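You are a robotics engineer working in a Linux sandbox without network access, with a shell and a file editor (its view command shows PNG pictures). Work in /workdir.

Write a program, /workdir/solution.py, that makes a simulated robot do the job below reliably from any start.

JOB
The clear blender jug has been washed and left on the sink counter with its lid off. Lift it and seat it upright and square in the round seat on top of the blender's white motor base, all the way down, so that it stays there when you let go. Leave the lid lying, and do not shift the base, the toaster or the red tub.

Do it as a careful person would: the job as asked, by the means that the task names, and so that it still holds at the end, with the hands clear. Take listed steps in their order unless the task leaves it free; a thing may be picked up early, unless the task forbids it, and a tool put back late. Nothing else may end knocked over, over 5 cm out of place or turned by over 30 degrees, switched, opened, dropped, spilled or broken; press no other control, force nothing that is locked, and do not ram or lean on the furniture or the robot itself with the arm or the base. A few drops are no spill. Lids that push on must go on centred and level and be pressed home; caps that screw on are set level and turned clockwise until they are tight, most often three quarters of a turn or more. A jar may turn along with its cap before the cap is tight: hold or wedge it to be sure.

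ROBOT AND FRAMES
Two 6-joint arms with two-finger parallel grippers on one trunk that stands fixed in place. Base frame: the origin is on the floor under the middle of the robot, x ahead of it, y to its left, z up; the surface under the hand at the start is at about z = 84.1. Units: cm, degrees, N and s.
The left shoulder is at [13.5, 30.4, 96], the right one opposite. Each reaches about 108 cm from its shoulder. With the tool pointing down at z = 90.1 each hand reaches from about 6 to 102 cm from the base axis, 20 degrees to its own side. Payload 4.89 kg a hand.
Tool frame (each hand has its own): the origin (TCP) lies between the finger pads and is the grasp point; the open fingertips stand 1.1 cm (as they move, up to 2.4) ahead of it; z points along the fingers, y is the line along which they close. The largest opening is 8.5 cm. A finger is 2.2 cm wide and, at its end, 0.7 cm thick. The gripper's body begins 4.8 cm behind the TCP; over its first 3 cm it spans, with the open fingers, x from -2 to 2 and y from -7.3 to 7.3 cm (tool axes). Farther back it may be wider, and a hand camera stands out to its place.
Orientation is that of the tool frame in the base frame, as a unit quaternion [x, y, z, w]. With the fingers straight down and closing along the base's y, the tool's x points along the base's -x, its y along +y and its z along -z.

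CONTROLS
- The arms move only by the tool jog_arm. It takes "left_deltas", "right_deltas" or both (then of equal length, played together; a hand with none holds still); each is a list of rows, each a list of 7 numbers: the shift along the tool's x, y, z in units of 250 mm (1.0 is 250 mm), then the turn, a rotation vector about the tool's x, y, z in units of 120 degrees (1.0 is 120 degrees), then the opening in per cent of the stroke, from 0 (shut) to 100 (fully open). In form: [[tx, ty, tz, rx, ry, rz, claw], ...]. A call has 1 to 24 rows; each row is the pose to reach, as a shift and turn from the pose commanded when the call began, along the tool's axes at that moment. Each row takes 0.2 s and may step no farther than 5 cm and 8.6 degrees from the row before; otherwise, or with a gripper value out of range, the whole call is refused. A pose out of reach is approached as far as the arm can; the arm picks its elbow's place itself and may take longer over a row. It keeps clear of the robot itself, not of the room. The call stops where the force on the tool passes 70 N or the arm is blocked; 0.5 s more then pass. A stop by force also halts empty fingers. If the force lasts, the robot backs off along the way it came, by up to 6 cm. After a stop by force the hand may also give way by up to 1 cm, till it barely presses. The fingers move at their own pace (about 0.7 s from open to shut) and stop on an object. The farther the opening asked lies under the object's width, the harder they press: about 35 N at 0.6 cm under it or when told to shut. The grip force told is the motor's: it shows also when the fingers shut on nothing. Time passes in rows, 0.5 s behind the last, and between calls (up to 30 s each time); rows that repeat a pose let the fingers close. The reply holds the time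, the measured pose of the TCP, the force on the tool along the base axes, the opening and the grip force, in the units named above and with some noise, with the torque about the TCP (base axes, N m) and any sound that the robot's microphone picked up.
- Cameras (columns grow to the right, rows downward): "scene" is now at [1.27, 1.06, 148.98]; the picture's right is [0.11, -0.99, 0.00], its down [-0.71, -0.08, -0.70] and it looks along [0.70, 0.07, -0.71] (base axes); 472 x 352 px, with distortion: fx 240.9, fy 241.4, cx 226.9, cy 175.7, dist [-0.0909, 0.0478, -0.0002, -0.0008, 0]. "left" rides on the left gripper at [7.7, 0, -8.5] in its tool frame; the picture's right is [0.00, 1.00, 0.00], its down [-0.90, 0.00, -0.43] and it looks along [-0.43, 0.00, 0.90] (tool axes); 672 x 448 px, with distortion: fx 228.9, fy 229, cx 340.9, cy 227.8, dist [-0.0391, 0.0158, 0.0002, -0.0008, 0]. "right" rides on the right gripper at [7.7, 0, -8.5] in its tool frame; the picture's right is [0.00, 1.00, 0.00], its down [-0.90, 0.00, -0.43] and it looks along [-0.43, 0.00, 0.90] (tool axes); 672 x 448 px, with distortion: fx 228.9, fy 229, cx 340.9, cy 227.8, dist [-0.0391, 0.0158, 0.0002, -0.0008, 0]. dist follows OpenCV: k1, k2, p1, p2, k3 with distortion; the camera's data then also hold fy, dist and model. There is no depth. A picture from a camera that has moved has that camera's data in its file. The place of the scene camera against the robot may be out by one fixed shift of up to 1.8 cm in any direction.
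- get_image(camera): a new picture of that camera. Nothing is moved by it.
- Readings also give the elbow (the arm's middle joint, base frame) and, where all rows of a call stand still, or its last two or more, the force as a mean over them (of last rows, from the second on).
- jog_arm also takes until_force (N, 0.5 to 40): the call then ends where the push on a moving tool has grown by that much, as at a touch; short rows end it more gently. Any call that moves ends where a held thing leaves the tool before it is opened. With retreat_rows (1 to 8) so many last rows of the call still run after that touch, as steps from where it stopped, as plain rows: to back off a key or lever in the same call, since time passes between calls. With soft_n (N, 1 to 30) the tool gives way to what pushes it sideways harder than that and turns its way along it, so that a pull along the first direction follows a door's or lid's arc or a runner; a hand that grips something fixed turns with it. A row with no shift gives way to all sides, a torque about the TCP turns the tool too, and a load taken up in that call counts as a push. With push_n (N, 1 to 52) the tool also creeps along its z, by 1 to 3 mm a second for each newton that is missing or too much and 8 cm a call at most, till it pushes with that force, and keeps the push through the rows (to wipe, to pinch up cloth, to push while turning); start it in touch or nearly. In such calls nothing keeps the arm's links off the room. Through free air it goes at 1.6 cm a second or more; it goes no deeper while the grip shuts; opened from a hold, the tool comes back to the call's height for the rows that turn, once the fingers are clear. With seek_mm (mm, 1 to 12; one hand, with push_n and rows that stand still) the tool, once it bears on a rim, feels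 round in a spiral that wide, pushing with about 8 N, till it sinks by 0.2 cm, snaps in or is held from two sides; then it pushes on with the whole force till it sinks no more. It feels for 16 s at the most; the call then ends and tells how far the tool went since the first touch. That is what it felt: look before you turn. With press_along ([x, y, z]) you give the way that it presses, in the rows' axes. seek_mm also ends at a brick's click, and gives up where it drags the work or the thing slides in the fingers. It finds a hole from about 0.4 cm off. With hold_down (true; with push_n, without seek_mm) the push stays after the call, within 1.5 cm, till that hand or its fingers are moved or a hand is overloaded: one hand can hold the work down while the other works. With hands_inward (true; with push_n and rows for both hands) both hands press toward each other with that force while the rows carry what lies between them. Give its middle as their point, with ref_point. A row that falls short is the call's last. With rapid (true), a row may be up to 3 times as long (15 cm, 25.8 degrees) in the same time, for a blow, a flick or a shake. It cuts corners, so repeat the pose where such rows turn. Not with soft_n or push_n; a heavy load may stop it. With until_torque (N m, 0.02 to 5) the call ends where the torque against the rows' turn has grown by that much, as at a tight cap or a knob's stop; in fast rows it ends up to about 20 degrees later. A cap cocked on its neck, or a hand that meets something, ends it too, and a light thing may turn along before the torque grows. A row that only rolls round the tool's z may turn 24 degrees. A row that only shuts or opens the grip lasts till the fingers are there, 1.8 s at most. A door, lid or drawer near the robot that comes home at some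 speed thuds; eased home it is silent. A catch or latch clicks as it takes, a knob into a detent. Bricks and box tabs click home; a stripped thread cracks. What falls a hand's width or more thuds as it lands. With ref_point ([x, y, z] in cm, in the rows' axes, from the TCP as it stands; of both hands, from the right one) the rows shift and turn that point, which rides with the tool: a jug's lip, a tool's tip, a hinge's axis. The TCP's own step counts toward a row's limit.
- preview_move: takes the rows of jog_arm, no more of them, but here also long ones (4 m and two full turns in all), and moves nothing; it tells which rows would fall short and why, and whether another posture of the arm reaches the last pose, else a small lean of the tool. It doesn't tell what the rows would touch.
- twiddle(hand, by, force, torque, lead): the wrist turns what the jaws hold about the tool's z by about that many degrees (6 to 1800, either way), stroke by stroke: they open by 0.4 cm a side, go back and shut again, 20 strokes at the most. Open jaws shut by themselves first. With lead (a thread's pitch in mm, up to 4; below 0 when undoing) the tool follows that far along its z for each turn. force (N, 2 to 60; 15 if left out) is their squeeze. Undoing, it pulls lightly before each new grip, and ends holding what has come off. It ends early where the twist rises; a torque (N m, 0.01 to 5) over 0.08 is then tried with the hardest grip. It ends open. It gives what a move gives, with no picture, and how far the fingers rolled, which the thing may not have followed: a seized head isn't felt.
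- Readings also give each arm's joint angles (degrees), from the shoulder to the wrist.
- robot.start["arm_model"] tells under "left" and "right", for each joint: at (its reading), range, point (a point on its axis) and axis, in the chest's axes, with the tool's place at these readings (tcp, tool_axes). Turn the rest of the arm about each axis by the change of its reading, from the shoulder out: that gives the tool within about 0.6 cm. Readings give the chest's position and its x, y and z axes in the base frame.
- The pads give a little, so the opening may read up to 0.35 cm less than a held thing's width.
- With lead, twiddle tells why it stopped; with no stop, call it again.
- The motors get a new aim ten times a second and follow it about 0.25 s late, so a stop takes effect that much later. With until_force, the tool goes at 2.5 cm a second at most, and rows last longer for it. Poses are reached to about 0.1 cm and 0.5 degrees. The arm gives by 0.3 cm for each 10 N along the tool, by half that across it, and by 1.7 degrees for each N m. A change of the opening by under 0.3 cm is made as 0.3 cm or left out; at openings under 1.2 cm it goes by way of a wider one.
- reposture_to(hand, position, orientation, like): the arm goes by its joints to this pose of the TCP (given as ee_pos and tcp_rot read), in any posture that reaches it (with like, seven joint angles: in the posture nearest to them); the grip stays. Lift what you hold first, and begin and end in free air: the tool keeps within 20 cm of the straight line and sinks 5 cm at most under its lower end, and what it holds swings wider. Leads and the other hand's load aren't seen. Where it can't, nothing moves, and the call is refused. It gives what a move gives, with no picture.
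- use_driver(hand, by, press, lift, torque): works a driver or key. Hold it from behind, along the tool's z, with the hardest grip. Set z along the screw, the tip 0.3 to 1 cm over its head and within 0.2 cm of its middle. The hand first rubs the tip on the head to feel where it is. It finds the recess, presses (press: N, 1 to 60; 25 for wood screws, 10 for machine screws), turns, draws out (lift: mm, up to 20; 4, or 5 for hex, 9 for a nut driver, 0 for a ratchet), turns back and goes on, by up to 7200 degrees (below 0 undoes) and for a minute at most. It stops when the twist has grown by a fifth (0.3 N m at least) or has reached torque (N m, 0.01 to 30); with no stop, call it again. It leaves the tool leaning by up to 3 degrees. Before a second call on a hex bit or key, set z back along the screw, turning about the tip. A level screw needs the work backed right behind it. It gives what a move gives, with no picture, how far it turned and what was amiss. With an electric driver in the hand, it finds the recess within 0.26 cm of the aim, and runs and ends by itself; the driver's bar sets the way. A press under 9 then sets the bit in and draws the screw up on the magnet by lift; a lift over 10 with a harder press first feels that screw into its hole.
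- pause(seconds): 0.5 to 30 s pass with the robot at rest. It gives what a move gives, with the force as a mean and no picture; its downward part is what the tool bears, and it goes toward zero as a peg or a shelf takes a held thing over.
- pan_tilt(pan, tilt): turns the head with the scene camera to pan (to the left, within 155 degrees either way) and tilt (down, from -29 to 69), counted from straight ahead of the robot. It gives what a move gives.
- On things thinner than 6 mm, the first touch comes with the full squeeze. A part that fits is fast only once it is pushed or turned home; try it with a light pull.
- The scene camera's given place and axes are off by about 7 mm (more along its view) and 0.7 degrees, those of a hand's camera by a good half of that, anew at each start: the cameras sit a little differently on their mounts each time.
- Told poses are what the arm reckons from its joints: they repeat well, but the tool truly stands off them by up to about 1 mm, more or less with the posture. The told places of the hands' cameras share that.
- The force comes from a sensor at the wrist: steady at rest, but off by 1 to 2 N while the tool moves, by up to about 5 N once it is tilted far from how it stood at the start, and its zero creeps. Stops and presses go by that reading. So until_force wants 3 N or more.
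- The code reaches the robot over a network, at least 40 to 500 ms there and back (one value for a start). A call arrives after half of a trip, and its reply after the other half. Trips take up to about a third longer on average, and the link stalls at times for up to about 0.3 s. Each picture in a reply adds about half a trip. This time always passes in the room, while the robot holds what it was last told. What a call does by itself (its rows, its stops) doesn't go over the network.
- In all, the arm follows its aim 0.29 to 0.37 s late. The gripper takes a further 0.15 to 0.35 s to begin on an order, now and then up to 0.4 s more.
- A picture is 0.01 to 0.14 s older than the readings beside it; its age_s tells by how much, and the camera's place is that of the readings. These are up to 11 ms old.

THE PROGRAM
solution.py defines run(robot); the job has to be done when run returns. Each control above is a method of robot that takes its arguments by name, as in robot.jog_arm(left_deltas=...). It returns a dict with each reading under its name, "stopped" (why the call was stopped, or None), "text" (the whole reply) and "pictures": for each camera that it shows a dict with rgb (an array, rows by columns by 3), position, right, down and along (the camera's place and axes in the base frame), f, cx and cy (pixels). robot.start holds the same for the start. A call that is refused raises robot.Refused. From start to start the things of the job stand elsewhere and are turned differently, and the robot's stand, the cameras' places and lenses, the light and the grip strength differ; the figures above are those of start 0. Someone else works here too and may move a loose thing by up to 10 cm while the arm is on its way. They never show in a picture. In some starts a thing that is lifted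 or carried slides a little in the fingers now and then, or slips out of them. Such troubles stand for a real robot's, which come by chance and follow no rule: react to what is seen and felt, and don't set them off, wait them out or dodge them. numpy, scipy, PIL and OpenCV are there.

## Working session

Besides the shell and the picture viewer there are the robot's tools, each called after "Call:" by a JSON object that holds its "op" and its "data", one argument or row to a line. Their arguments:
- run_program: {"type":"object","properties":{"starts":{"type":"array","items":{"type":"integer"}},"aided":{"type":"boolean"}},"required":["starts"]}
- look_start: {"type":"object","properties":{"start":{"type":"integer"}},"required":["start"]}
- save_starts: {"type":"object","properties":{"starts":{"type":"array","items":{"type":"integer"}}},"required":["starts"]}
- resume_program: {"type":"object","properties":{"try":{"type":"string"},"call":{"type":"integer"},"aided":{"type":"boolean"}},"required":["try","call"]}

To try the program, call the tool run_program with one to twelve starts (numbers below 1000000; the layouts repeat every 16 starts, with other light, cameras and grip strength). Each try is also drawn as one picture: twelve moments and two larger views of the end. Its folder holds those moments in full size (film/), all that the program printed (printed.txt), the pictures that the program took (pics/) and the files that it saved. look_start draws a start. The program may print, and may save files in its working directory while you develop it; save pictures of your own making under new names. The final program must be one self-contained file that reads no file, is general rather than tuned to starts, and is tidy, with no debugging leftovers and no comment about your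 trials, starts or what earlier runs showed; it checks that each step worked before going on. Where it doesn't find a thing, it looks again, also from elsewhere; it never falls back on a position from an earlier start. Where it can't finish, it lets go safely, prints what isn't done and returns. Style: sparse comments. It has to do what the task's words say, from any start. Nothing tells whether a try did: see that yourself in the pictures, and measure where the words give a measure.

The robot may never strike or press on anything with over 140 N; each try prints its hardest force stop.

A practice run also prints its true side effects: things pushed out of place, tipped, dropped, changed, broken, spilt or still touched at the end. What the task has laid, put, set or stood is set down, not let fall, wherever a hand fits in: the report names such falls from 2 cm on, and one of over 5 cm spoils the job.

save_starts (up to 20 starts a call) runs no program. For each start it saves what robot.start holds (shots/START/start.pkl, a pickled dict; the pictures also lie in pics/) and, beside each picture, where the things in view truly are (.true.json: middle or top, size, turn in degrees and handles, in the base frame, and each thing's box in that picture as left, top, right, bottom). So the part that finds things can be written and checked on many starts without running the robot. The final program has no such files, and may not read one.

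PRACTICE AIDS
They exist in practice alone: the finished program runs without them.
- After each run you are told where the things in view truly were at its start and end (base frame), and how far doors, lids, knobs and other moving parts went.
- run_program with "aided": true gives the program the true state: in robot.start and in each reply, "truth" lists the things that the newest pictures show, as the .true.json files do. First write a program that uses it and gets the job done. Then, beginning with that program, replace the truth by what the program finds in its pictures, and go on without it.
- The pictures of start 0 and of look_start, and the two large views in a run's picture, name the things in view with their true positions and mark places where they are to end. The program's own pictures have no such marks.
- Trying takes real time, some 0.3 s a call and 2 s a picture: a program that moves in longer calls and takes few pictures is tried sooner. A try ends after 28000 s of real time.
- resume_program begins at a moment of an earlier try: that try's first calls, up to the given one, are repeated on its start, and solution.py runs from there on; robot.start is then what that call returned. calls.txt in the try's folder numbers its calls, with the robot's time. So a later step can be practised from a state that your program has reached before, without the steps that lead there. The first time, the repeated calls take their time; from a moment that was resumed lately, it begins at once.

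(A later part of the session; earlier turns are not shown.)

Call:
{"op": "run_program", "data": {
  "starts": [0,1,2,3],
  "aided": true
}}

```text
start 0: the program ran to its end; ended at 66 s after 42 calls; force stops 0; side effects: none; picture: runs/008_start0/film.png
truly, at the start (base frame, cm): blender jug middle [36.4, 8.2, 94.9], turned -95.0 degrees; blender seat top [70.9, 46.5, 97.6], turned -25.0 degrees; red tub lid middle [67.4, 7.0, 100.8], turned 0.0 degrees; toaster lever middle [55.0, 25.7, 96.0], slid to -0.0 (shut 0.0, open 6.8); toaster browning dial middle [51.0, 20.2, 87.5], turned to 100.0 degrees (shut 0.0, open 250.0); blender plug middle [45.4, 52.3, 86.7], turned -9.0 degrees; red tub middle [67.4, 7.0, 92.4], turned 0.0 degrees; blender cord middle [45.0, 44.7, 84.7]; toaster cancel button middle [48.5, 25.6, 87.5], slid to -0.0 (shut 0.0, open 0.2); toaster middle [57.6, 27.1, 92.6], turned -62.0 degrees
truly, at the end (base frame, cm): blender jug middle [69.1, 45.3, 108.4], turned -142.0 degrees; blender seat top [70.9, 46.5, 97.6], turned -25.0 degrees; toaster lever middle [55.0, 25.7, 96.0], slid to -0.0 (shut 0.0, open 6.8); tissue pack middle [41.5, -36.0, 87.9], turned -8.0 degrees; toaster middle [57.6, 27.1, 92.6], turned -62.0 degrees; blender plug middle [45.4, 52.3, 86.7], turned -9.0 degrees; toaster cancel button middle [48.5, 25.6, 87.5], slid to -0.0 (shut 0.0, open 0.2); blender cord middle [45.0, 44.7, 84.7]; blender dial middle [67.1, 38.4, 89.6], turned to 0.0 degrees (shut 0.0, open 120.0); toaster browning dial middle [51.0, 20.2, 87.5], turned to 100.0 degrees (shut 0.0, open 250.0)
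truly, parts that move: toaster lever slides from 0 (shut) to 68 (open) mm: -0 at the start, -0 to -0 on the way, -0 at the end; toaster browning dial turns from 0 (shut) to 250 (open) degrees: 100 at the start, 100 to 100 on the way, 100 at the end; toaster cancel button slides from 0 (shut) to 2 (open) mm: -0 at the start, -0 to -0 on the way, -0 at the end; blender dial turns from 0 (shut) to 120 (open) degrees: 0 at the start, 0 to 0 on the way, 0 at the end
The jug is seated on the base.

start 1: the program ran to its end; ended at 35 s after 21 calls; force stops 0; side effects: none; picture: runs/008_start1/film.png
truly, at the start (base frame, cm): blender jug middle [47.0, 28.7, 94.9], turned -109.0 degrees; blender seat top [90.9, 61.5, 97.6], turned -25.0 degrees
truly, at the end (base frame, cm): blender jug middle [47.0, 28.7, 94.9], turned -109.0 degrees; blender seat top [90.9, 61.5, 97.6], turned -25.0 degrees; toaster lever middle [75.0, 40.7, 96.0], slid to -0.0 (shut 0.0, open 6.8); toaster middle [77.6, 42.1, 92.6], turned -62.0 degrees; blender middle [90.9, 61.4, 91.6], turned -25.0 degrees; toaster cancel button middle [68.5, 40.6, 87.5], slid to -0.0 (shut 0.0, open 0.2); toaster plug middle [93.6, 44.5, 86.7], turned 3.0 degrees; toaster browning dial middle [71.0, 35.2, 87.5], turned to 100.0 degrees (shut 0.0, open 250.0); blender plug middle [65.4, 67.3, 86.7], turned -9.0 degrees; red tub lid middle [87.4, 22.0, 100.8], turned 0.0 degrees; blender cord middle [65.0, 59.7, 84.7]; red tub middle [87.4, 22.0, 92.4], turned 0.0 degrees; toaster cord middle [95.9, 33.2, 84.6]
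truly, parts that move: toaster lever slides from 0 (shut) to 68 (open) mm: -0 at the start, -0 to -0 on the way, -0 at the end; toaster cancel button slides from 0 (shut) to 2 (open) mm: -0 at the start, -0 to -0 on the way, -0 at the end; toaster browning dial turns from 0 (shut) to 250 (open) degrees: 100 at the start, 100 to 100 on the way, 100 at the end; blender dial turns from 0 (shut) to 120 (open) degrees: 0 at the start, 0 to 0 on the way, 0 at the end
Not done: the arm did not get through: out of reach

start 2: the program ran to its end; ended at 68 s after 43 calls; force stops 0; side effects: none; picture: runs/008_start2/film.png
truly, at the start (base frame, cm): blender jug middle [52.9, 31.8, 94.9], turned 88.0 degrees; blender seat top [90.9, 56.5, 97.6], turned -25.0 degrees; blender plug middle [65.4, 62.3, 86.7], turned -9.0 degrees; blender cord middle [65.0, 54.7, 84.7]
truly, at the end (base frame, cm): blender jug middle [91.3, 58.6, 108.4], turned 75.0 degrees; blender seat top [90.9, 56.5, 97.6], turned -25.0 degrees; toaster lever middle [75.0, 35.7, 96.0], slid to -0.0 (shut 0.0, open 6.8); toaster middle [77.6, 37.1, 92.6], turned -62.0 degrees; blender plug middle [65.4, 62.3, 86.7], turned -9.0 degrees; blender cord middle [65.0, 54.7, 84.7]; toaster cancel button middle [68.5, 35.6, 87.5], slid to -0.0 (shut 0.0, open 0.2); blender dial middle [87.1, 48.4, 89.6], turned to 0.0 degrees (shut 0.0, open 120.0); toaster browning dial middle [71.0, 30.2, 87.5], turned to 100.0 degrees (shut 0.0, open 250.0)
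truly, parts that move: toaster lever slides from 0 (shut) to 68 (open) mm: -0 at the start, -0 to -0 on the way, -0 at the end; blender dial turns from 0 (shut) to 120 (open) degrees: 0 at the start, 0 to 0 on the way, 0 at the end; toaster cancel button slides from 0 (shut) to 2 (open) mm: -0 at the start, -0 to -0 on the way, -0 at the end; toaster browning dial turns from 0 (shut) to 250 (open) degrees: 100 at the start, 100 to 100 on the way, 100 at the end
The jug is seated on the base.

start 3: the program ran to its end; ended at 105 s after 65 calls; force stops 0; side effects: none; picture: runs/008_start3/film.png
truly, at the start (base frame, cm): blender jug middle [52.3, 20.5, 94.9], turned 48.0 degrees; blender seat top [90.9, 56.5, 97.6], turned -25.0 degrees
truly, at the end (base frame, cm): blender jug middle [91.7, 54.7, 108.4], turned -69.0 degrees; blender seat top [90.9, 56.5, 97.6], turned -25.0 degrees; toaster lever middle [75.0, 35.7, 96.0], slid to -0.0 (shut 0.0, open 6.8); toaster middle [77.6, 37.1, 92.6], turned -62.0 degrees; blender plug middle [65.4, 62.3, 86.7], turned -9.0 degrees; toaster cancel button middle [68.5, 35.6, 87.5], slid to -0.0 (shut 0.0, open 0.2); blender cord middle [65.0, 54.7, 84.7]; blender dial middle [87.1, 48.4, 89.6], turned to 0.0 degrees (shut 0.0, open 120.0); toaster browning dial middle [71.0, 30.2, 87.5], turned to 100.0 degrees (shut 0.0, open 250.0)
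truly, parts that move: toaster lever slides from 0 (shut) to 68 (open) mm: -0 at the start, -0 to -0 on the way, -0 at the end; toaster cancel button slides from 0 (shut) to 2 (open) mm: -0 at the start, -0 to -0 on the way, -0 at the end; toaster browning dial turns from 0 (shut) to 250 (open) degrees: 100 at the start, 100 to 100 on the way, 100 at the end; blender dial turns from 0 (shut) to 120 (open) degrees: 0 at the start, 0 to 0 on the way, 0 at the end
The jug is seated on the base.
```

```bash
cd /workdir; cat runs/008_start0/log.txt; echo; cat runs/008_start1/log.txt
```

```text
  #1 jog_arm t=3.2 [ 34.29  44.35 125.66] F [-0.1  0.2  0.1] w 8.52 q [-33 -29   0  94  65  90 -33]  
seat_candidates [[., ., .]] -> [[1.06, [70.  46.4 99.1]], [0.66, [ 86.8 -22.   99.1]], [0.56, [100.6  22.4  99.1]]]  cpu 0.1
  #2 jog_arm t=6.8 [ 40.01  35.56 123.01] F [0.3 0.6 0.2] w 0.0 q [  2 -16   0  91  70 110 -61]  
  #3 picture 0 left jug [36.59 10.34 84.15] yaw -95.0 tilt 0
seat_candidates [[.], [70.  46.4 99.1], 12] -> [[0.68, [70.6 46.4 99.1]], [0.05, [61.  34.4 99.1]], [0.02, [74.8 54.2 99.1]]]  cpu 0.0
  #4 jog_arm t=9.4 [ 52.17  46.21 120.99] F [ 0.  -0.4 -0.5] w 0.0 q [ -14  -12    0   96   98  105 -120]  
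  #5 jog_arm t=11.2 [ 64.19  47.98 118.51] F [ 0.1 -0.2 -0.6] w 0.0 q [ -12    5    0   84  103  106 -119]  
  #6 picture 1 left jug [36.59 10.34 84.15] yaw -95.0 tilt 0
seat_from_above [., [70.6 46.4 99.1]] -> [71.15 46.28 98.53]  cpu 0.1
  #7 jog_arm t=14.2 [ 40.6   35.57 122.96] F [0.8 0.6 0. ] w 0.0 q [  2 -15   0  91  71 110 -61]  
  #8 picture 2 left jug [36.59 10.34 84.15] yaw -95.0 tilt 0
find_seat [.] -> None  cpu 0.3
jug_candidates [[., ., .]] -> [[1.98, [36.9 10.2 86.6]], [0.78, [45.6 51.9 86.6]], [0.63, [60.6 52.2 86.6]]]  cpu 0.2
  #9 jog_arm t=17.5 [ 30.33   9.23 116.11] F [0.7 0.5 0.1] w 0.0 q [ 44  -4   0  90  72 105 -35]  
  #10 picture 3 left jug [36.59 10.34 84.15] yaw -95.0 tilt 0
standing_jug [., [36.9 10.2 86.6], 16] -> [[36.93 10.19 86.16], 84.69]  cpu 0.1
  #11 jog_arm t=20.4 [ 33.5    4.49 116.03] F [0.6 0.7 0.1] w 0.0 q [38  6  0 78 64 92  8]  
  #12 picture 4 left jug [36.59 10.34 84.15] yaw -95.0 tilt 0
standing_jug [., [36.93 10.19 86.6 ], 16] -> [[36.83 10.49 86.23], 85.54]  cpu 0.1
  #13 jog_arm t=23.5 [ 38.83   4.21 115.98] F [-0.4  0.5  0.7] w 0.0 q [28  7  0 78 68 79 45]  
  #14 picture 5 left jug [36.59 10.34 84.15] yaw -95.0 tilt 0
standing_jug [., [36.83 10.49 86.6 ], 16] -> [[36.52 10.61 86.16], 84.24]  cpu 0.1
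circle_jug [., [36.9 10.2 86.6]] -> [[36.55 10.22 84.1 ], 264.24]  cpu 0.3
find_jug [.] -> [[36.55 10.22 84.1 ], 264.24]  cpu 0.5
place_seat [.] -> None seat [70.78 46.49 99.1 ] true [70.9, 46.5, 97.6] cam [ 0.24 -0.34 -0.39] cpu 0.0
  #15 jog_arm t=27.7 [ 30.89   6.91 115.95] F [0.6 0.  0.3] w 3.79 q [ 42   1   0  84  68 100 -15]  
  #16 jog_arm t=29.1 [ 30.83   6.9  109.99] F [0.2 0.1 0.5] w 3.79 q [ 42   1   0  93  76 100 -15]  
  #17 picture 6 left jug [36.59 10.34 84.15] yaw -95.0 tilt 0
standing_jug [., [36.55 10.22 86.6 ], 6] -> [[36.59 10.18 86.67], 84.48]  cpu 0.1
still_there [., [36.55 10.22 84.1 ], 264.24] -> [[36.59 10.18 84.1 ], 264.48]  cpu 0.2
  #18 jog_arm t=30.6 [ 30.84   6.82 109.55] F [0.4 0.3 0.4] w 3.79 q [ 42   1   0  93  77 100 -15]  
  #19 jog_arm t=34.1 [ 30.88   6.81 102.97] F [0.3 0.4 0.3] w 3.79 q [ 42   3   0 102  86 100 -15]  
  #20 picture 7 left jug [36.59 10.34 84.15] yaw -95.0 tilt 0
standing_jug [., [36.59 10.18 86.6 ], 6] -> [[36.66 10.12 86.6 ], 84.59]  cpu 0.1
still_there [., [36.59 10.18 84.1 ], 264.48] -> [[36.66 10.12 84.1 ], 264.59]  cpu 0.1
  #21 pause t=35.5 [ 30.89   6.8  102.98] F [0.1 0.3 0.4] w 3.79 q [ 42   3   0 102  86 100 -15]  
  #22 jog_arm t=37.5 [ 30.93   6.83 102.99] F [2.  1.5 0.6] w 0.36 q [ 42   3   0 102  86 100 -14]  
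pinch [., [36.55 10.22 84.1 ], 264.24] -> True  cpu 0.3
  #23 jog_arm t=39.2 [ 30.84   6.8  106.01] F [ 0.2  0.9 -7.1] w 0.4 q [ 42   2   0  98  82 100 -15]  
  #24 picture 8 left jug [36.42 10.14 87.05] yaw -96.0 tilt 1
measure [., .] -> True slide -0.03 swing 0.8 foot [36.3   9.89 87.01] cpu 0.2
  #25 jog_arm t=41.9 [ 30.73   6.86 122.9 ] F [ 0.   0.6 -7.4] w 0.36 q [ 43   3   0  72  57 101 -14]  
  #26 picture 9 left jug [ 36.29  10.44 103.35] yaw -95.0 tilt 2
measure [., .] -> True slide 0.67 swing 1.5 foot [ 36.16  10.42 103.28] cpu 0.2
lift [.] -> True  cpu 0.4
  #27 jog_arm t=46.0 [ 39.48  42.19 123.61] F [ 0.1 -0.3 -6.9] w 0.4 q [ -9 -21   0  96  77 110 -78]  
  #28 picture 10 left jug [ 45.79  44.87 103.45] yaw -106.0 tilt 2
measure [., .] -> True slide 1.42 swing 1.6 foot [ 45.79  44.99 103.38] cpu 0.1
  #29 jog_arm t=49.2 [ 64.42  48.14 123.22] F [ 0.  -0.5 -7.4] w 0.4 q [ -14    6    0   77   96  104 -120]  
  #30 picture 11 left jug [ 70.87  46.45 103.05] yaw -141.0 tilt 1
measure [., .] -> True slide 1.42 swing 1.6 foot [ 70.8   46.38 102.9 ] cpu 0.1
  #31 jog_arm t=50.9 [ 64.37  48.18 120.45] F [ 0.4 -0.4 -7.5] w 0.4 q [ -14    5    0   81  100  103 -120]  
  #32 picture 12 left jug [ 70.87  46.55 100.25] yaw -141.0 tilt 1
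measure [., .] -> True slide 1.49 swing 1.8 foot [ 70.8   46.42 100.07] cpu 0.2
  #33 jog_arm t=52.4 [ 64.38  48.22 120.04] F [-0.1 -0.4 -7.1] w 0.4 q [ -14    5    0   82  101  103 -120]  
  #34 jog_arm t=55.1 [ 64.31  48.22 117.83] F [ 0.1 -0.5 -5.4] w 0.36 q [ -14    5    0   85  104  103 -120] stopped in row 10 (left hand): the force on the tool changed by as much as was asked; the commanded pose now lies on the row's line, as far along as the tool got 
  #35 picture 13 left jug [70.77 46.55 97.65] yaw -141.0 tilt 1
measure [., .] -> True slide 1.49 swing 1.7 foot [70.78 46.39 97.47] cpu 0.2
  #36 pause t=56.5 [ 64.35  48.21 117.85] F [ 0.1 -0.3 -6.2] w 0.36 q [ -14    5    0   85  104  103 -120]  
  #37 jog_arm t=57.7 [ 64.29  48.21 117.83] F [-1.   1.1 -0.8] w 0.36 q [ -14    5    0   86  104  103 -120]  
  #38 pause t=58.8 [ 64.29  48.19 117.83] F [-1.2  1.5  0. ] w 0.36 q [ -14    5    0   86  104  103 -120]  
bear_down [.] -> None  cpu 0.0
  #39 jog_arm t=61.4 [ 64.31  48.21 117.84] F [ 0.1 -0.1 -0.4] w 2.59 q [ -14    5    0   86  104  103 -120]  
  #40 jog_arm t=63.1 [ 64.31  48.16 124.62] F [ 0.3 -0.6 -0.8] w 2.59 q [ -14    5    0   75   94  103 -120]  
let_go [.] -> None  cpu 0.0
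insert [.] -> None  cpu 0.6
  #41 picture 14 left jug [70.79 46.62 97.65] yaw -142.0 tilt 0
standing_jug [., [ 70.78  46.49 100.1 ], 6] -> [[70.81 46.47 99.92], 38.44]  cpu 0.1
seated [.] -> True  cpu 0.1
  #42 jog_arm t=66.0 [ 42.34  40.11 126.63] F [ 0.2 -0.3 -0.7] w 2.59 q [  -9  -23    0   95   85  104 -115]  

  #1 jog_arm t=3.5 [ 33.78  44.73 126.91] F [-0.2  0.1  0. ] w 8.53 q [-34 -29   0  92  63  90 -34]  
seat_candidates [[., ., .]] -> [[0.90, [89.2 61.4 99.1]], [0.63, [70.  -2.2 99.1]], [0.59, [73.6 11.  99.1]]]  cpu 0.1
  #2 jog_arm t=7.2 [ 59.18  50.62 123.  ] F [0.4 1.5 0.1] w 0.0 q [-14   7   0  73  80 110 -79]  
  #3 picture 0 left jug [47.7  30.73 84.15] yaw -109.0 tilt 0
seat_candidates [[.], [89.2 61.4 99.1], 12] -> [[0.68, [89.8 61.4 99.1]], [0.02, [94.  69.2 99.1]], [0.01, [81.4 49.4 99.1]]]  cpu 0.0
  #4 jog_arm t=9.6 [ 71.44  61.08 121.03] F [-0.5  1.1 -0.4] w 0.0 q [ -23   17    0   66  100  103 -129]  
  #5 jog_arm t=11.3 [ 83.31  63.09 118.5 ] F [-0.5  1.5 -0.6] w 0.0 q [ -21   37    0   41   93  103 -127]  
  #6 picture 1 left jug [47.7  30.73 84.15] yaw -109.0 tilt 0
seat_from_above [., [89.8 61.4 99.1]] -> [90.49 62.05 99.04]  cpu 0.0
  #7 jog_arm t=14.2 [ 59.86  50.53 122.94] F [-0.2  1.7  0.8] w 0.0 q [-14   8   0  72  80 111 -78]  
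  #8 picture 2 left jug [47.7  30.73 84.15] yaw -109.0 tilt 0
find_seat [.] -> None  cpu 0.2
jug_candidates [[., ., .]] -> [[0.75, [57.6 50.1 86.6]], [0.73, [81.  57.9 86.6]], [0.69, [81.  75.  86.6]]]  cpu 0.2
  #9 jog_arm t=17.4 [ 51.87  53.44 115.99] F [ 0.4  0.9 -0.1] w 0.0 q [ -27  -14    0  107  112   97 -147]  
  #10 picture 3 left jug [47.7  30.73 84.15] yaw -109.0 tilt 0
standing_jug [., [57.6 50.1 86.6], 16] -> None  cpu 0.1
  #11 jog_arm t=20.3 [ 51.32  47.82 116.07] F [0.2 1.4 0.4] w 0.0 q [-13  -6   0  96  92 111 -83]  
  #12 picture 4 left jug [47.7  30.73 84.15] yaw -109.0 tilt 0
standing_jug [., [57.6 50.1 86.6], 16] -> None  cpu 0.1
  #13 jog_arm t=23.2 [ 55.32  43.79 115.95] F [0.1 0.  1.7] w 0.0 q [-11   8   0  77  70 104 -28]  
  #14 picture 5 left jug [47.7  30.73 84.15] yaw -109.0 tilt 0
standing_jug [., [57.6 50.1 86.6], 16] -> None  cpu 0.1
circle_jug [., [57.6 50.1 86.6]] -> None  cpu 0.3
  #15 jog_arm t=28.1 [ 75.24  61.25 115.89] F [ 0.2  0.9 -0.9] w 0.0 q [ -24   20    0   70  110   98 -144]  
  #16 picture 6 left jug [47.7  30.73 84.15] yaw -109.0 tilt 0
standing_jug [., [81.  57.9 86.6], 16] -> None  cpu 0.1
  #17 jog_arm t=31.1 [ 74.8   55.58 116.01] F [-0.6  1.1  0.5] w 0.0 q [-15  28   0  55  86 110 -85]  
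  #18 picture 7 left jug [47.7  30.73 84.15] yaw -109.0 tilt 0
standing_jug [., [81.  57.9 86.6], 16] -> None  cpu 0.1
  #19 jog_arm t=33.8 [ 78.22  52.06 115.84] F [-0.4  0.2  1.4] w 0.0 q [-13  56   0   2  44 106 -36]  
  #20 picture 8 left jug [47.7  30.73 84.15] yaw -109.0 tilt 0
standing_jug [., [81.  57.9 86.6], 16] -> None  cpu 0.1
circle_jug [., [81.  57.9 86.6]] -> None  cpu 0.4
  #21 jog_arm t=34.9 [ 78.06  52.06 116.19] F [-0.5 -0.1  0.9] w 0.0 q [-13  56   0   1  44 106 -36]  
find_jug raised Trouble('the arm did not get through: out of reach')
```

```bash
cd /workdir; cat runs/008_start3/log.txt | cut -c1-190
```

```text
  #1 jog_arm t=3.4 [ 38.88  52.08 123.14] F [-0.4 -0.3  0.1] w 8.52 q [-40 -22   0  94  72  90 -40]  
seat_candidates [[., ., .]] -> [[0.97, [91.  56.6 99.1]], [0.65, [76.6 -2.2 99.1]], [0.59, [ 74.2 -17.8  99.1]]]  cpu 0.1
  #2 jog_arm t=7.1 [ 60.99  45.82 122.98] F [-0.2  0.  -0.1] w 0.0 q [ -9  10   0  68  77 110 -73]  
  #3 picture 0 left jug [50.86 18.9  84.15] yaw 48.0 tilt 0
seat_candidates [[.], [91.  56.6 99.1], 12] -> [[0.66, [91.6 56.6 99.1]], [0.03, [95.8 64.4 99.1]], [0.02, [79.  44.6 99.1]]]  cpu 0.0
  #4 jog_arm t=9.7 [ 73.25  56.28 121.04] F [-0.1 -0.1 -0.1] w 0.0 q [ -18   19    0   64   98  104 -125]  
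  #5 jog_arm t=11.5 [ 85.19  58.27 118.42] F [0.2 0.  0.1] w 0.0 q [ -17   39    0   36   90  104 -123]  
  #6 picture 1 left jug [50.86 18.9  84.15] yaw 48.0 tilt 0
seat_from_above [., [91.6 56.6 99.1]] -> [90.93 56.43 99.82]  cpu 0.0
  #7 jog_arm t=14.5 [ 61.53  45.77 123.02] F [ 0.5 -0.3 -0.1] w 0.0 q [ -9  10   0  68  77 110 -73]  
  #8 picture 2 left jug [50.86 18.9  84.15] yaw 48.0 tilt 0
find_seat [.] -> None  cpu 0.2
jug_candidates [[., ., .]] -> [[1.77, [51.3 18.9 86.6]], [0.80, [67.2 63.6 86.6]], [0.71, [80.1 63.9 86.6]]]  cpu 0.2
  #9 jog_arm t=17.9 [ 45.19  21.61 115.96] F [0.3 0.5 0.3] w 0.0 q [ 21 -10   0 100  96 110 -94]  
  #10 picture 3 left jug [50.86 18.9  84.15] yaw 48.0 tilt 0
standing_jug [., [51.3 18.9 86.6], 16] -> [[51.05 18.65 87.26], 48.03]  cpu 0.1
  #11 jog_arm t=21.0 [ 45.12  15.76 116.04] F [-0.3  0.   0.2] w 0.0 q [ 26   4   0  82  73 106 -36]  
  #12 picture 4 left jug [50.86 18.9  84.15] yaw 48.0 tilt 0
standing_jug [., [51.05 18.65 86.6 ], 16] -> [[51.08 18.74 87.3 ], 47.67]  cpu 0.1
  #13 jog_arm t=24.1 [ 49.42  12.34 116.03] F [-0.1  0.  -0.2] w 0.0 q [21 15  0 67 62 92  8]  
  #14 picture 5 left jug [50.86 18.9  84.15] yaw 48.0 tilt 0
standing_jug [., [51.08 18.74 86.6 ], 16] -> [[51.02 18.92 87.22], 47.82]  cpu 0.1
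circle_jug [., [51.3 18.9 86.6]] -> [[50.92 18.77 84.1 ], 47.82]  cpu 0.4
find_jug [.] -> [[50.92 18.77 84.1 ], 47.82]  cpu 0.6
place_seat [.] -> None seat [90.8  56.52 99.1 ] true [90.9, 56.5, 97.6] cam [-0.15 -0.21  0.63] cpu 0.0
  #15 jog_arm t=30.0 [ 46.   23.2 116. ] F [0.2 0.1 0.3] w 3.8 q [  16  -14    0  105  104  106 -117]  
  #16 jog_arm t=31.4 [ 46.03  23.28 109.94] F [0.  0.7 0.6] w 3.8 q [  16  -14    0  114  113  106 -117]  
  #17 picture 6 left jug [50.86 18.9  84.15] yaw 48.0 tilt 0
standing_jug [., [50.92 18.77 86.6 ], 6] -> [[50.9  18.82 86.56], 47.70]  cpu 0.1
still_there [., [50.92 18.77 84.1 ], 47.82] -> [[50.9  18.82 84.1 ], 47.70]  cpu 0.1
  #18 jog_arm t=32.9 [ 46.01  23.24 109.52] F [-0.3  0.4  0.5] w 3.8 q [  17  -13    0  114  114  106 -117]  
  #19 jog_arm t=36.6 [ 45.93  23.28 103.04] F [0.2 0.8 0.4] w 3.8 q [  16  -11    0  122  124  106 -118]  
  #20 picture 7 left jug [50.86 18.9  84.15] yaw 48.0 tilt 0
standing_jug [., [50.9  18.82 86.6 ], 6] -> [[50.88 18.81 86.64], 46.98]  cpu 0.1
still_there [., [50.9  18.82 84.1 ], 47.70] -> [[50.88 18.81 84.1 ], 46.98]  cpu 0.1
  #21 pause t=38.1 [ 45.92  23.27 103.05] F [-0.1  0.8  0.8] w 3.8 q [  16  -11    0  122  124  106 -118]  
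  #22 jog_arm t=40.1 [ 45.94  23.27 103.05] F [0.9 0.5 0.9] w 0.36 q [  16  -11    0  122  124  106 -117]  
pinch [., [50.92 18.77 84.1 ], 47.82] -> True  cpu 0.2
  #23 jog_arm t=41.9 [ 45.93  23.31 105.94] F [-0.2  0.5 -6.6] w 0.4 q [  16  -12    0  119  119  106 -117]  
  #24 picture 8 left jug [50.83 19.03 86.95] yaw 47.0 tilt 0
measure [., .] -> True slide -0.03 swing 0.5 foot [50.82 19.04 87.02] cpu 0.2
  #25 jog_arm t=44.4 [ 45.93  23.36 122.82] F [-0.1  0.9  0. ] w 0.0 q [  16  -14    0   96   95  105 -118] stopped in row 8 (left hand): the held thing left the tool; the commanded pose is 
lift raised JugLost()
  #26 jog_arm t=46.4 [ 45.93  23.37 122.82] F [0.  0.9 0.3] w 2.6 q [  16  -14    0   96   95  105 -118]  
  #27 jog_arm t=48.1 [ 45.9   23.35 129.83] F [-0.3  0.8  0.3] w 2.6 q [  16  -12    0   83   85  105 -118]  
let_go [.] -> None  cpu 0.0
  #28 jog_arm t=52.7 [ 43.72  19.84 124.96] F [ 0.  -0.5  0.3] w 0.0 q [ 19   4   0  68  55 101 -18]  
  #29 picture 9 left jug [47.93 20.7  84.15] yaw 57.0 tilt 0
  #30 picture 10 right jug [47.93 20.7  84.15] yaw 57.0 tilt 0
  #31 picture 11 scene jug [47.93 20.7  84.15] yaw 57.0 tilt 0
jug_candidates [[., ., .]] -> [[2.04, [48.  20.7 86.6]], [0.65, [61.5 25.2 86.6]], [0.64, [ 67.5 -25.2  86.6]]]  cpu 0.2
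  #32 jog_arm t=56.6 [ 41.44  21.37 116.07] F [-0.4  0.3  0.2] w 0.0 q [ 23 -10   0  99  86 110 -71]  
  #33 picture 12 left jug [47.93 20.7  84.15] yaw 57.0 tilt 0
standing_jug [., [48.  20.7 86.6], 16] -> [[47.88 20.64 86.6 ], 57.21]  cpu 0.1
  #34 jog_arm t=59.7 [ 43.16  15.97 115.96] F [-0.2 -0.2  0. ] w 0.0 q [ 24   4   0  81  68 101 -19]  
  #35 picture 13 left jug [47.93 20.7  84.15] yaw 57.0 tilt 0
standing_jug [., [47.88 20.64 86.6 ], 16] -> [[47.92 20.6  86.64], 57.25]  cpu 0.1
  #36 jog_arm t=62.8 [ 48.41  13.98 115.99] F [-0.3 -0.7 -0.4] w 0.0 q [17 12  0 72 63 87 22]  
  #37 picture 14 left jug [47.93 20.7  84.15] yaw 57.0 tilt 0
standing_jug [., [47.92 20.6  86.6 ], 16] -> [[47.97 20.61 86.64], 57.27]  cpu 0.1
circle_jug [., [48.  20.7 86.6]] -> [[47.94 20.66 84.1 ], 57.27]  cpu 0.4
find_jug [.] -> [[47.94 20.66 84.1 ], 57.27]  cpu 0.6
place_seat [.] -> None seat [90.86 56.54 99.1 ] true [90.9, 56.5, 97.6] cam [-0.14 -0.16  0.67] cpu 0.0
  #38 jog_arm t=64.7 [ 50.35  14.49 116.03] F [-0.7 -0.4 -0.6] w 3.8 q [13 12  0 71 64 82 34]  
  #39 jog_arm t=66.1 [ 50.36  14.51 109.96] F [-0.4 -0.7  0. ] w 3.8 q [13 12  0 81 74 82 34]  
  #40 picture 15 left jug [47.93 20.7  84.15] yaw 57.0 tilt 0
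standing_jug [., [47.94 20.66 86.6 ], 6] -> [[47.91 20.65 86.56], 57.66]  cpu 0.0
still_there [., [47.94 20.66 84.1 ], 57.27] -> [[47.91 20.65 84.1 ], 57.66]  cpu 0.1
  #41 jog_arm t=67.6 [ 50.36  14.5  109.48] F [-0.4 -0.4 -0.4] w 3.8 q [13 12  0 81 74 82 34]  
  #42 jog_arm t=70.9 [ 50.38  14.47 103.03] F [-0.7 -0.6 -0.5] w 3.8 q [13 13  0 89 83 82 34]  
  #43 picture 16 left jug [47.93 20.7  84.15] yaw 57.0 tilt 0
standing_jug [., [47.91 20.65 86.6 ], 6] -> [[47.88 20.69 86.56], 58.04]  cpu 0.1
still_there [., [47.91 20.65 84.1 ], 57.66] -> [[47.88 20.69 84.1 ], 58.04]  cpu 0.1
  #44 pause t=72.4 [ 50.38  14.47 103.05] F [-0.5 -0.4  0. ] w 3.8 q [13 13  0 89 83 82 34]  
  #45 jog_arm t=74.4 [ 50.37  14.5  103.06] F [-1.1  0.9  0.2] w 0.36 q [13 13  0 89 83 82 35]  
pinch [., [47.94 20.66 84.1 ], 57.27] -> True  cpu 0.2
  #46 jog_arm t=76.1 [ 50.4   14.49 105.96] F [-0.6 -0.5 -7.1] w 0.4 q [13 12  0 86 80 82 34]  
  #47 picture 17 left jug [47.93 20.4  86.85] yaw 57.0 tilt 1
measure [., .] -> True slide 0.09 swing 1.1 foot [48.05 20.15 86.8 ] cpu 0.1
  #48 jog_arm t=78.8 [ 50.44  14.28 123.16] F [ 0.  -1.1 -7.2] w 0.4 q [14 15  0 57 53 83 36]  
  #49 picture 18 left jug [ 47.93  20.5  104.25] yaw 57.0 tilt 1
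measure [., .] -> True slide -0.08 swing 1.4 foot [ 48.04  20.48 104.35] cpu 0.1
lift [.] -> True  cpu 0.3
  #50 jog_arm t=83.8 [ 59.68  52.24 122.85] F [ 0.  -0.4 -6.6] w 0.4 q [-16   5   0  75  85 110 -86]  
  #51 picture 19 left jug [ 65.84  54.53 103.95] yaw -35.0 tilt 0
measure [., .] -> True slide -0.02 swing 1.1 foot [ 65.94  54.49 103.97] cpu 0.1
  #52 jog_arm t=87.2 [ 84.39  58.32 121.92] F [-0.4  0.5 -6.8] w 0.4 q [ -17   38    0   33   88  104 -123]  
  #53 picture 20 left jug [ 90.83  56.71 103.05] yaw -69.0 tilt 1
measure [., .] -> True slide 0.19 swing 0.8 foot [ 91.03  56.64 102.9 ] cpu 0.1
  #54 jog_arm t=89.0 [ 84.48  58.31 119.14] F [ 0.3 -0.1 -6.5] w 0.4 q [ -17   38    0   38   91  104 -123]  
  #55 picture 21 left jug [ 90.83  56.51 100.15] yaw -69.0 tilt 0
measure [., .] -> True slide 0.17 swing 1.0 foot [ 90.85  56.4  100.07] cpu 0.2
  #56 jog_arm t=90.5 [ 84.43  58.19 118.81] F [-0.1  0.1 -6.6] w 0.4 q [ -17   37    0   40   92  104 -123]  
  #57 jog_arm t=93.2 [ 84.48  58.28 116.57] F [ 0.4  0.  -4.5] w 0.4 q [ -17   36    0   44   96  104 -123] stopped in row 10 (left hand): the force on the tool changed by as much as was ask
  #58 picture 22 left jug [90.83 56.71 97.65] yaw -69.0 tilt 0
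measure [., .] -> True slide 0.19 swing 0.9 foot [90.97 56.58 97.5 ] cpu 0.1
  #59 pause t=94.7 [ 84.48  58.29 116.57] F [ 0.1  0.  -5.5] w 0.4 q [ -17   36    0   44   96  104 -123]  
  #60 jog_arm t=95.8 [ 84.46  58.25 116.57] F [-0.9  1.5 -0.5] w 0.4 q [ -17   36    0   44   96  104 -123]  
  #61 pause t=97.0 [ 84.46  58.24 116.57] F [-0.7  2.   0.4] w 0.4 q [ -17   36    0   44   96  104 -123]  
bear_down [.] -> None  cpu 0.0
  #62 jog_arm t=100.2 [ 84.46  58.27 116.57] F [ 0.   0.4 -0.2] w 2.6 q [ -17   36    0   44   96  104 -123]  
  #63 jog_arm t=102.0 [ 84.45  58.15 123.41] F [0.  0.2 0. ] w 2.6 q [ -17   41    0   26   83  104 -123]  
let_go [.] -> None  cpu 0.0
insert [.] -> None  cpu 0.6
  #64 picture 23 left jug [90.93 56.71 97.65] yaw -69.0 tilt 0
standing_jug [., [ 90.86  56.54 100.1 ], 6] -> [[90.96 56.52 99.88], 21.71]  cpu 0.1
seated [.] -> True  cpu 0.1
  #65 jog_arm t=104.9 [ 62.52  50.22 125.43] F [ 0.   0.1 -0.2] w 2.6 q [ -16    3    0   77   95  104 -121]  
```

View /workdir/runs/008_start0/film.png

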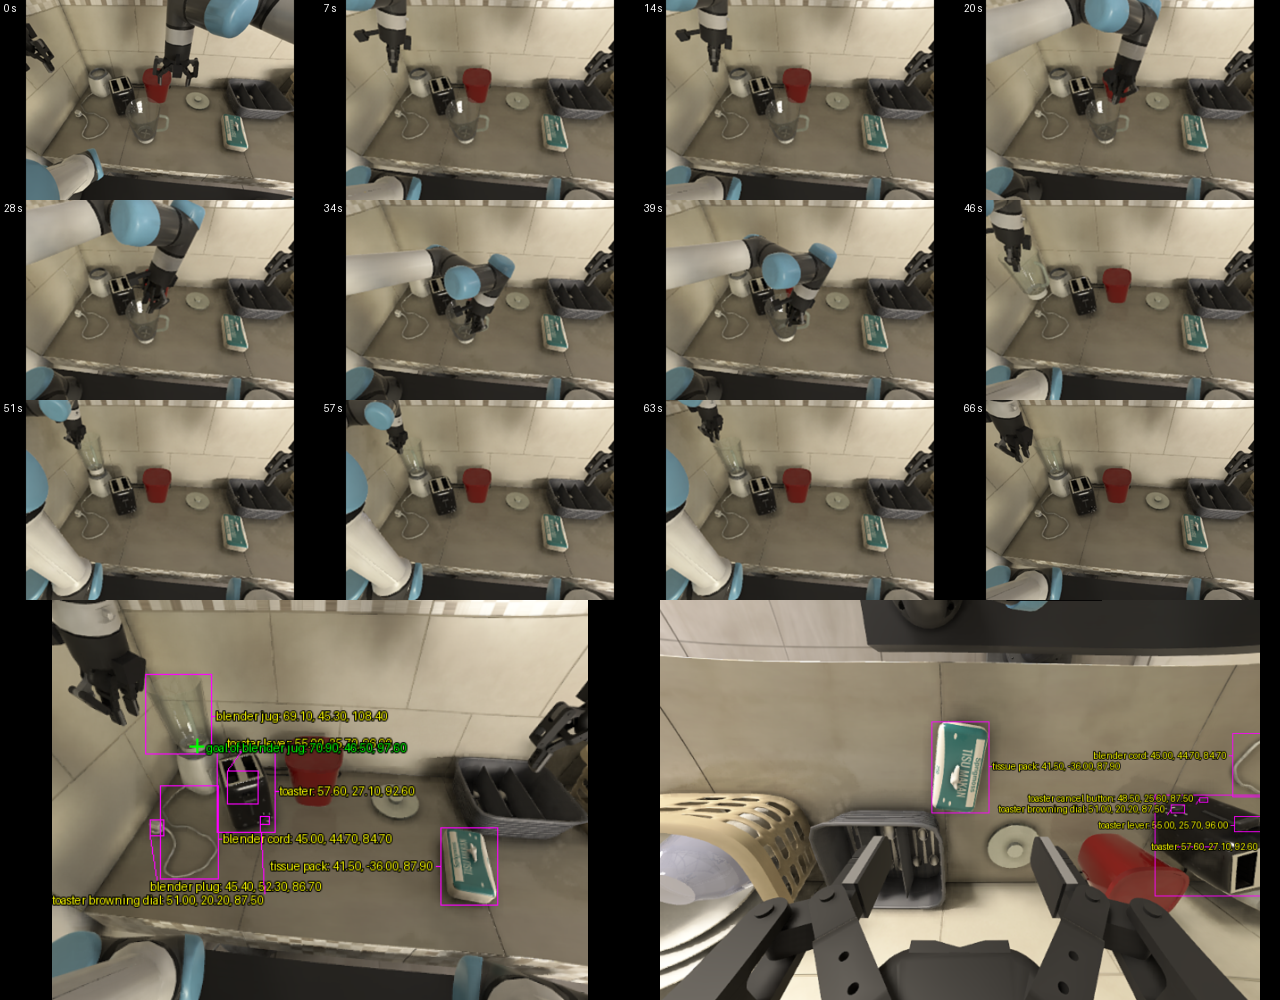

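View /workdir/runs/008_start3/film.png

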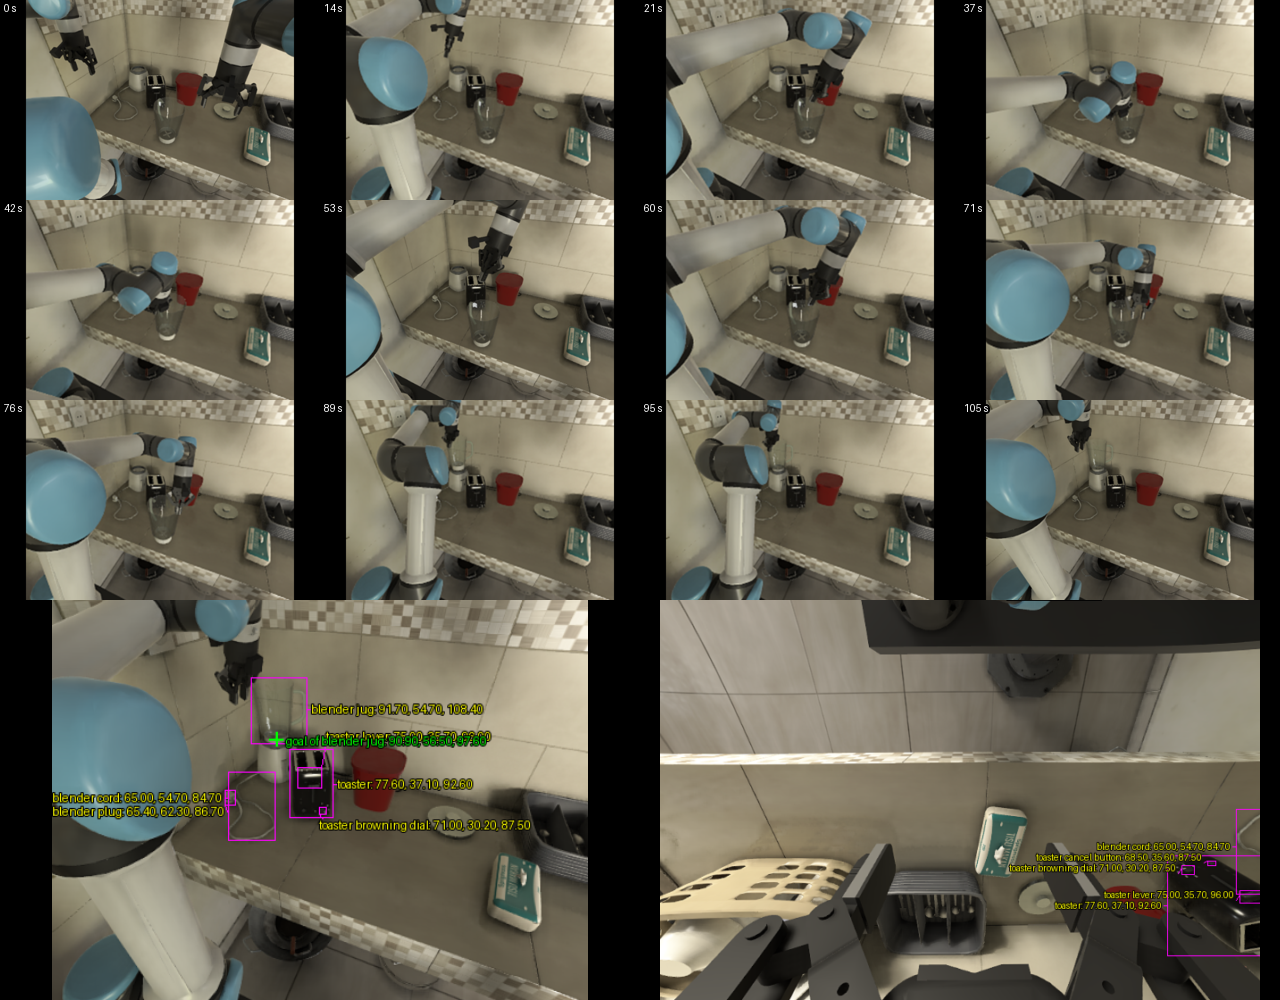

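```bash
cd /workdir; ls runs/008_start3 runs/008_start3/film; sed -n 20,30p runs/008_start3/calls.txt | cut -c1-600; grep "#25" runs/008_start3/log.txt; grep -E "measure|raised|still" runs/008_start2/log.txt
```

```text
runs/008_start3:
calls.txt
film
film.png
log.txt
pics
printed.txt
shots.pkl
solution.py

runs/008_start3/film:
00_0s.png
01_14s.png
02_21s.png
03_37s.png
04_42s.png
05_53s.png
06_60s.png
07_71s.png
08_76s.png
09_89s.png
10_95s.png
11_105s.png
20 36.8 s get_image
21 38.1 s pause
22 40.1 s jog_arm
23 41.9 s jog_arm
24 42.0 s get_image
25 44.4 s jog_arm
26 46.4 s jog_arm
27 48.1 s jog_arm
28 52.7 s jog_arm
29 52.8 s get_image
30 53.1 s get_image
  #25 jog_arm t=44.4 [ 45.93  23.36 122.82] F [-0.1  0.9  0. ] w 0.0 q [  16  -14    0   96   95  105 -118] stopped in row 8 (left hand): the held thing left the tool; the commanded pose is now the measured one 
still_there [., [52.7  29.74 84.1 ], 88.42] -> [[52.77 29.73 84.1 ], 87.63]  cpu 0.1
still_there [., [52.77 29.73 84.1 ], 87.63] -> [[52.84 29.71 84.1 ], 88.33]  cpu 0.1
measure [., .] -> True slide 0.14 swing 0.5 foot [52.29 29.68 86.78] cpu 0.1
measure [., .] -> True slide 0.14 swing 0.7 foot [ 52.63  29.86 104.08] cpu 0.2
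measure [., .] -> True slide 0.19 swing 0.8 foot [ 65.72  54.58 104.15] cpu 0.2
measure [., .] -> True slide 0.07 swing 0.7 foot [ 90.59  56.6  102.84] cpu 0.1
measure [., .] -> True slide 0.23 swing 1.0 foot [90.68 56.5  99.97] cpu 0.2
measure [., .] -> True slide 0.26 swing 0.5 foot [90.82 56.45 97.41] cpu 0.2
```

```bash
cd /workdir; cat > dev/sheet.py <<'E'
import pickle,sys,cv2,numpy as np
r=sys.argv[1]; S=pickle.load(open(f'runs/{r}/shots.pkl','rb')); idx=list(map(int,sys.argv[2:]))
ims=[]
for i in idx:
    im=cv2.resize(S[i][2]['rgb'][...,::-1],(672,448)).copy(); cv2.putText(im,f'{i} {S[i][0]}',(5,18),0,0.5,(0,0,255),1); ims.append(im)
while len(ims)%2: ims.append(ims[0]*0)
cv2.imwrite('dev/m.png',np.vstack([np.hstack(ims[i:i+2]) for i in range(0,len(ims),2)]))
E
python dev/sheet.py 008_start3 0 9 19 20 22 23
```

```text
(no output)
```

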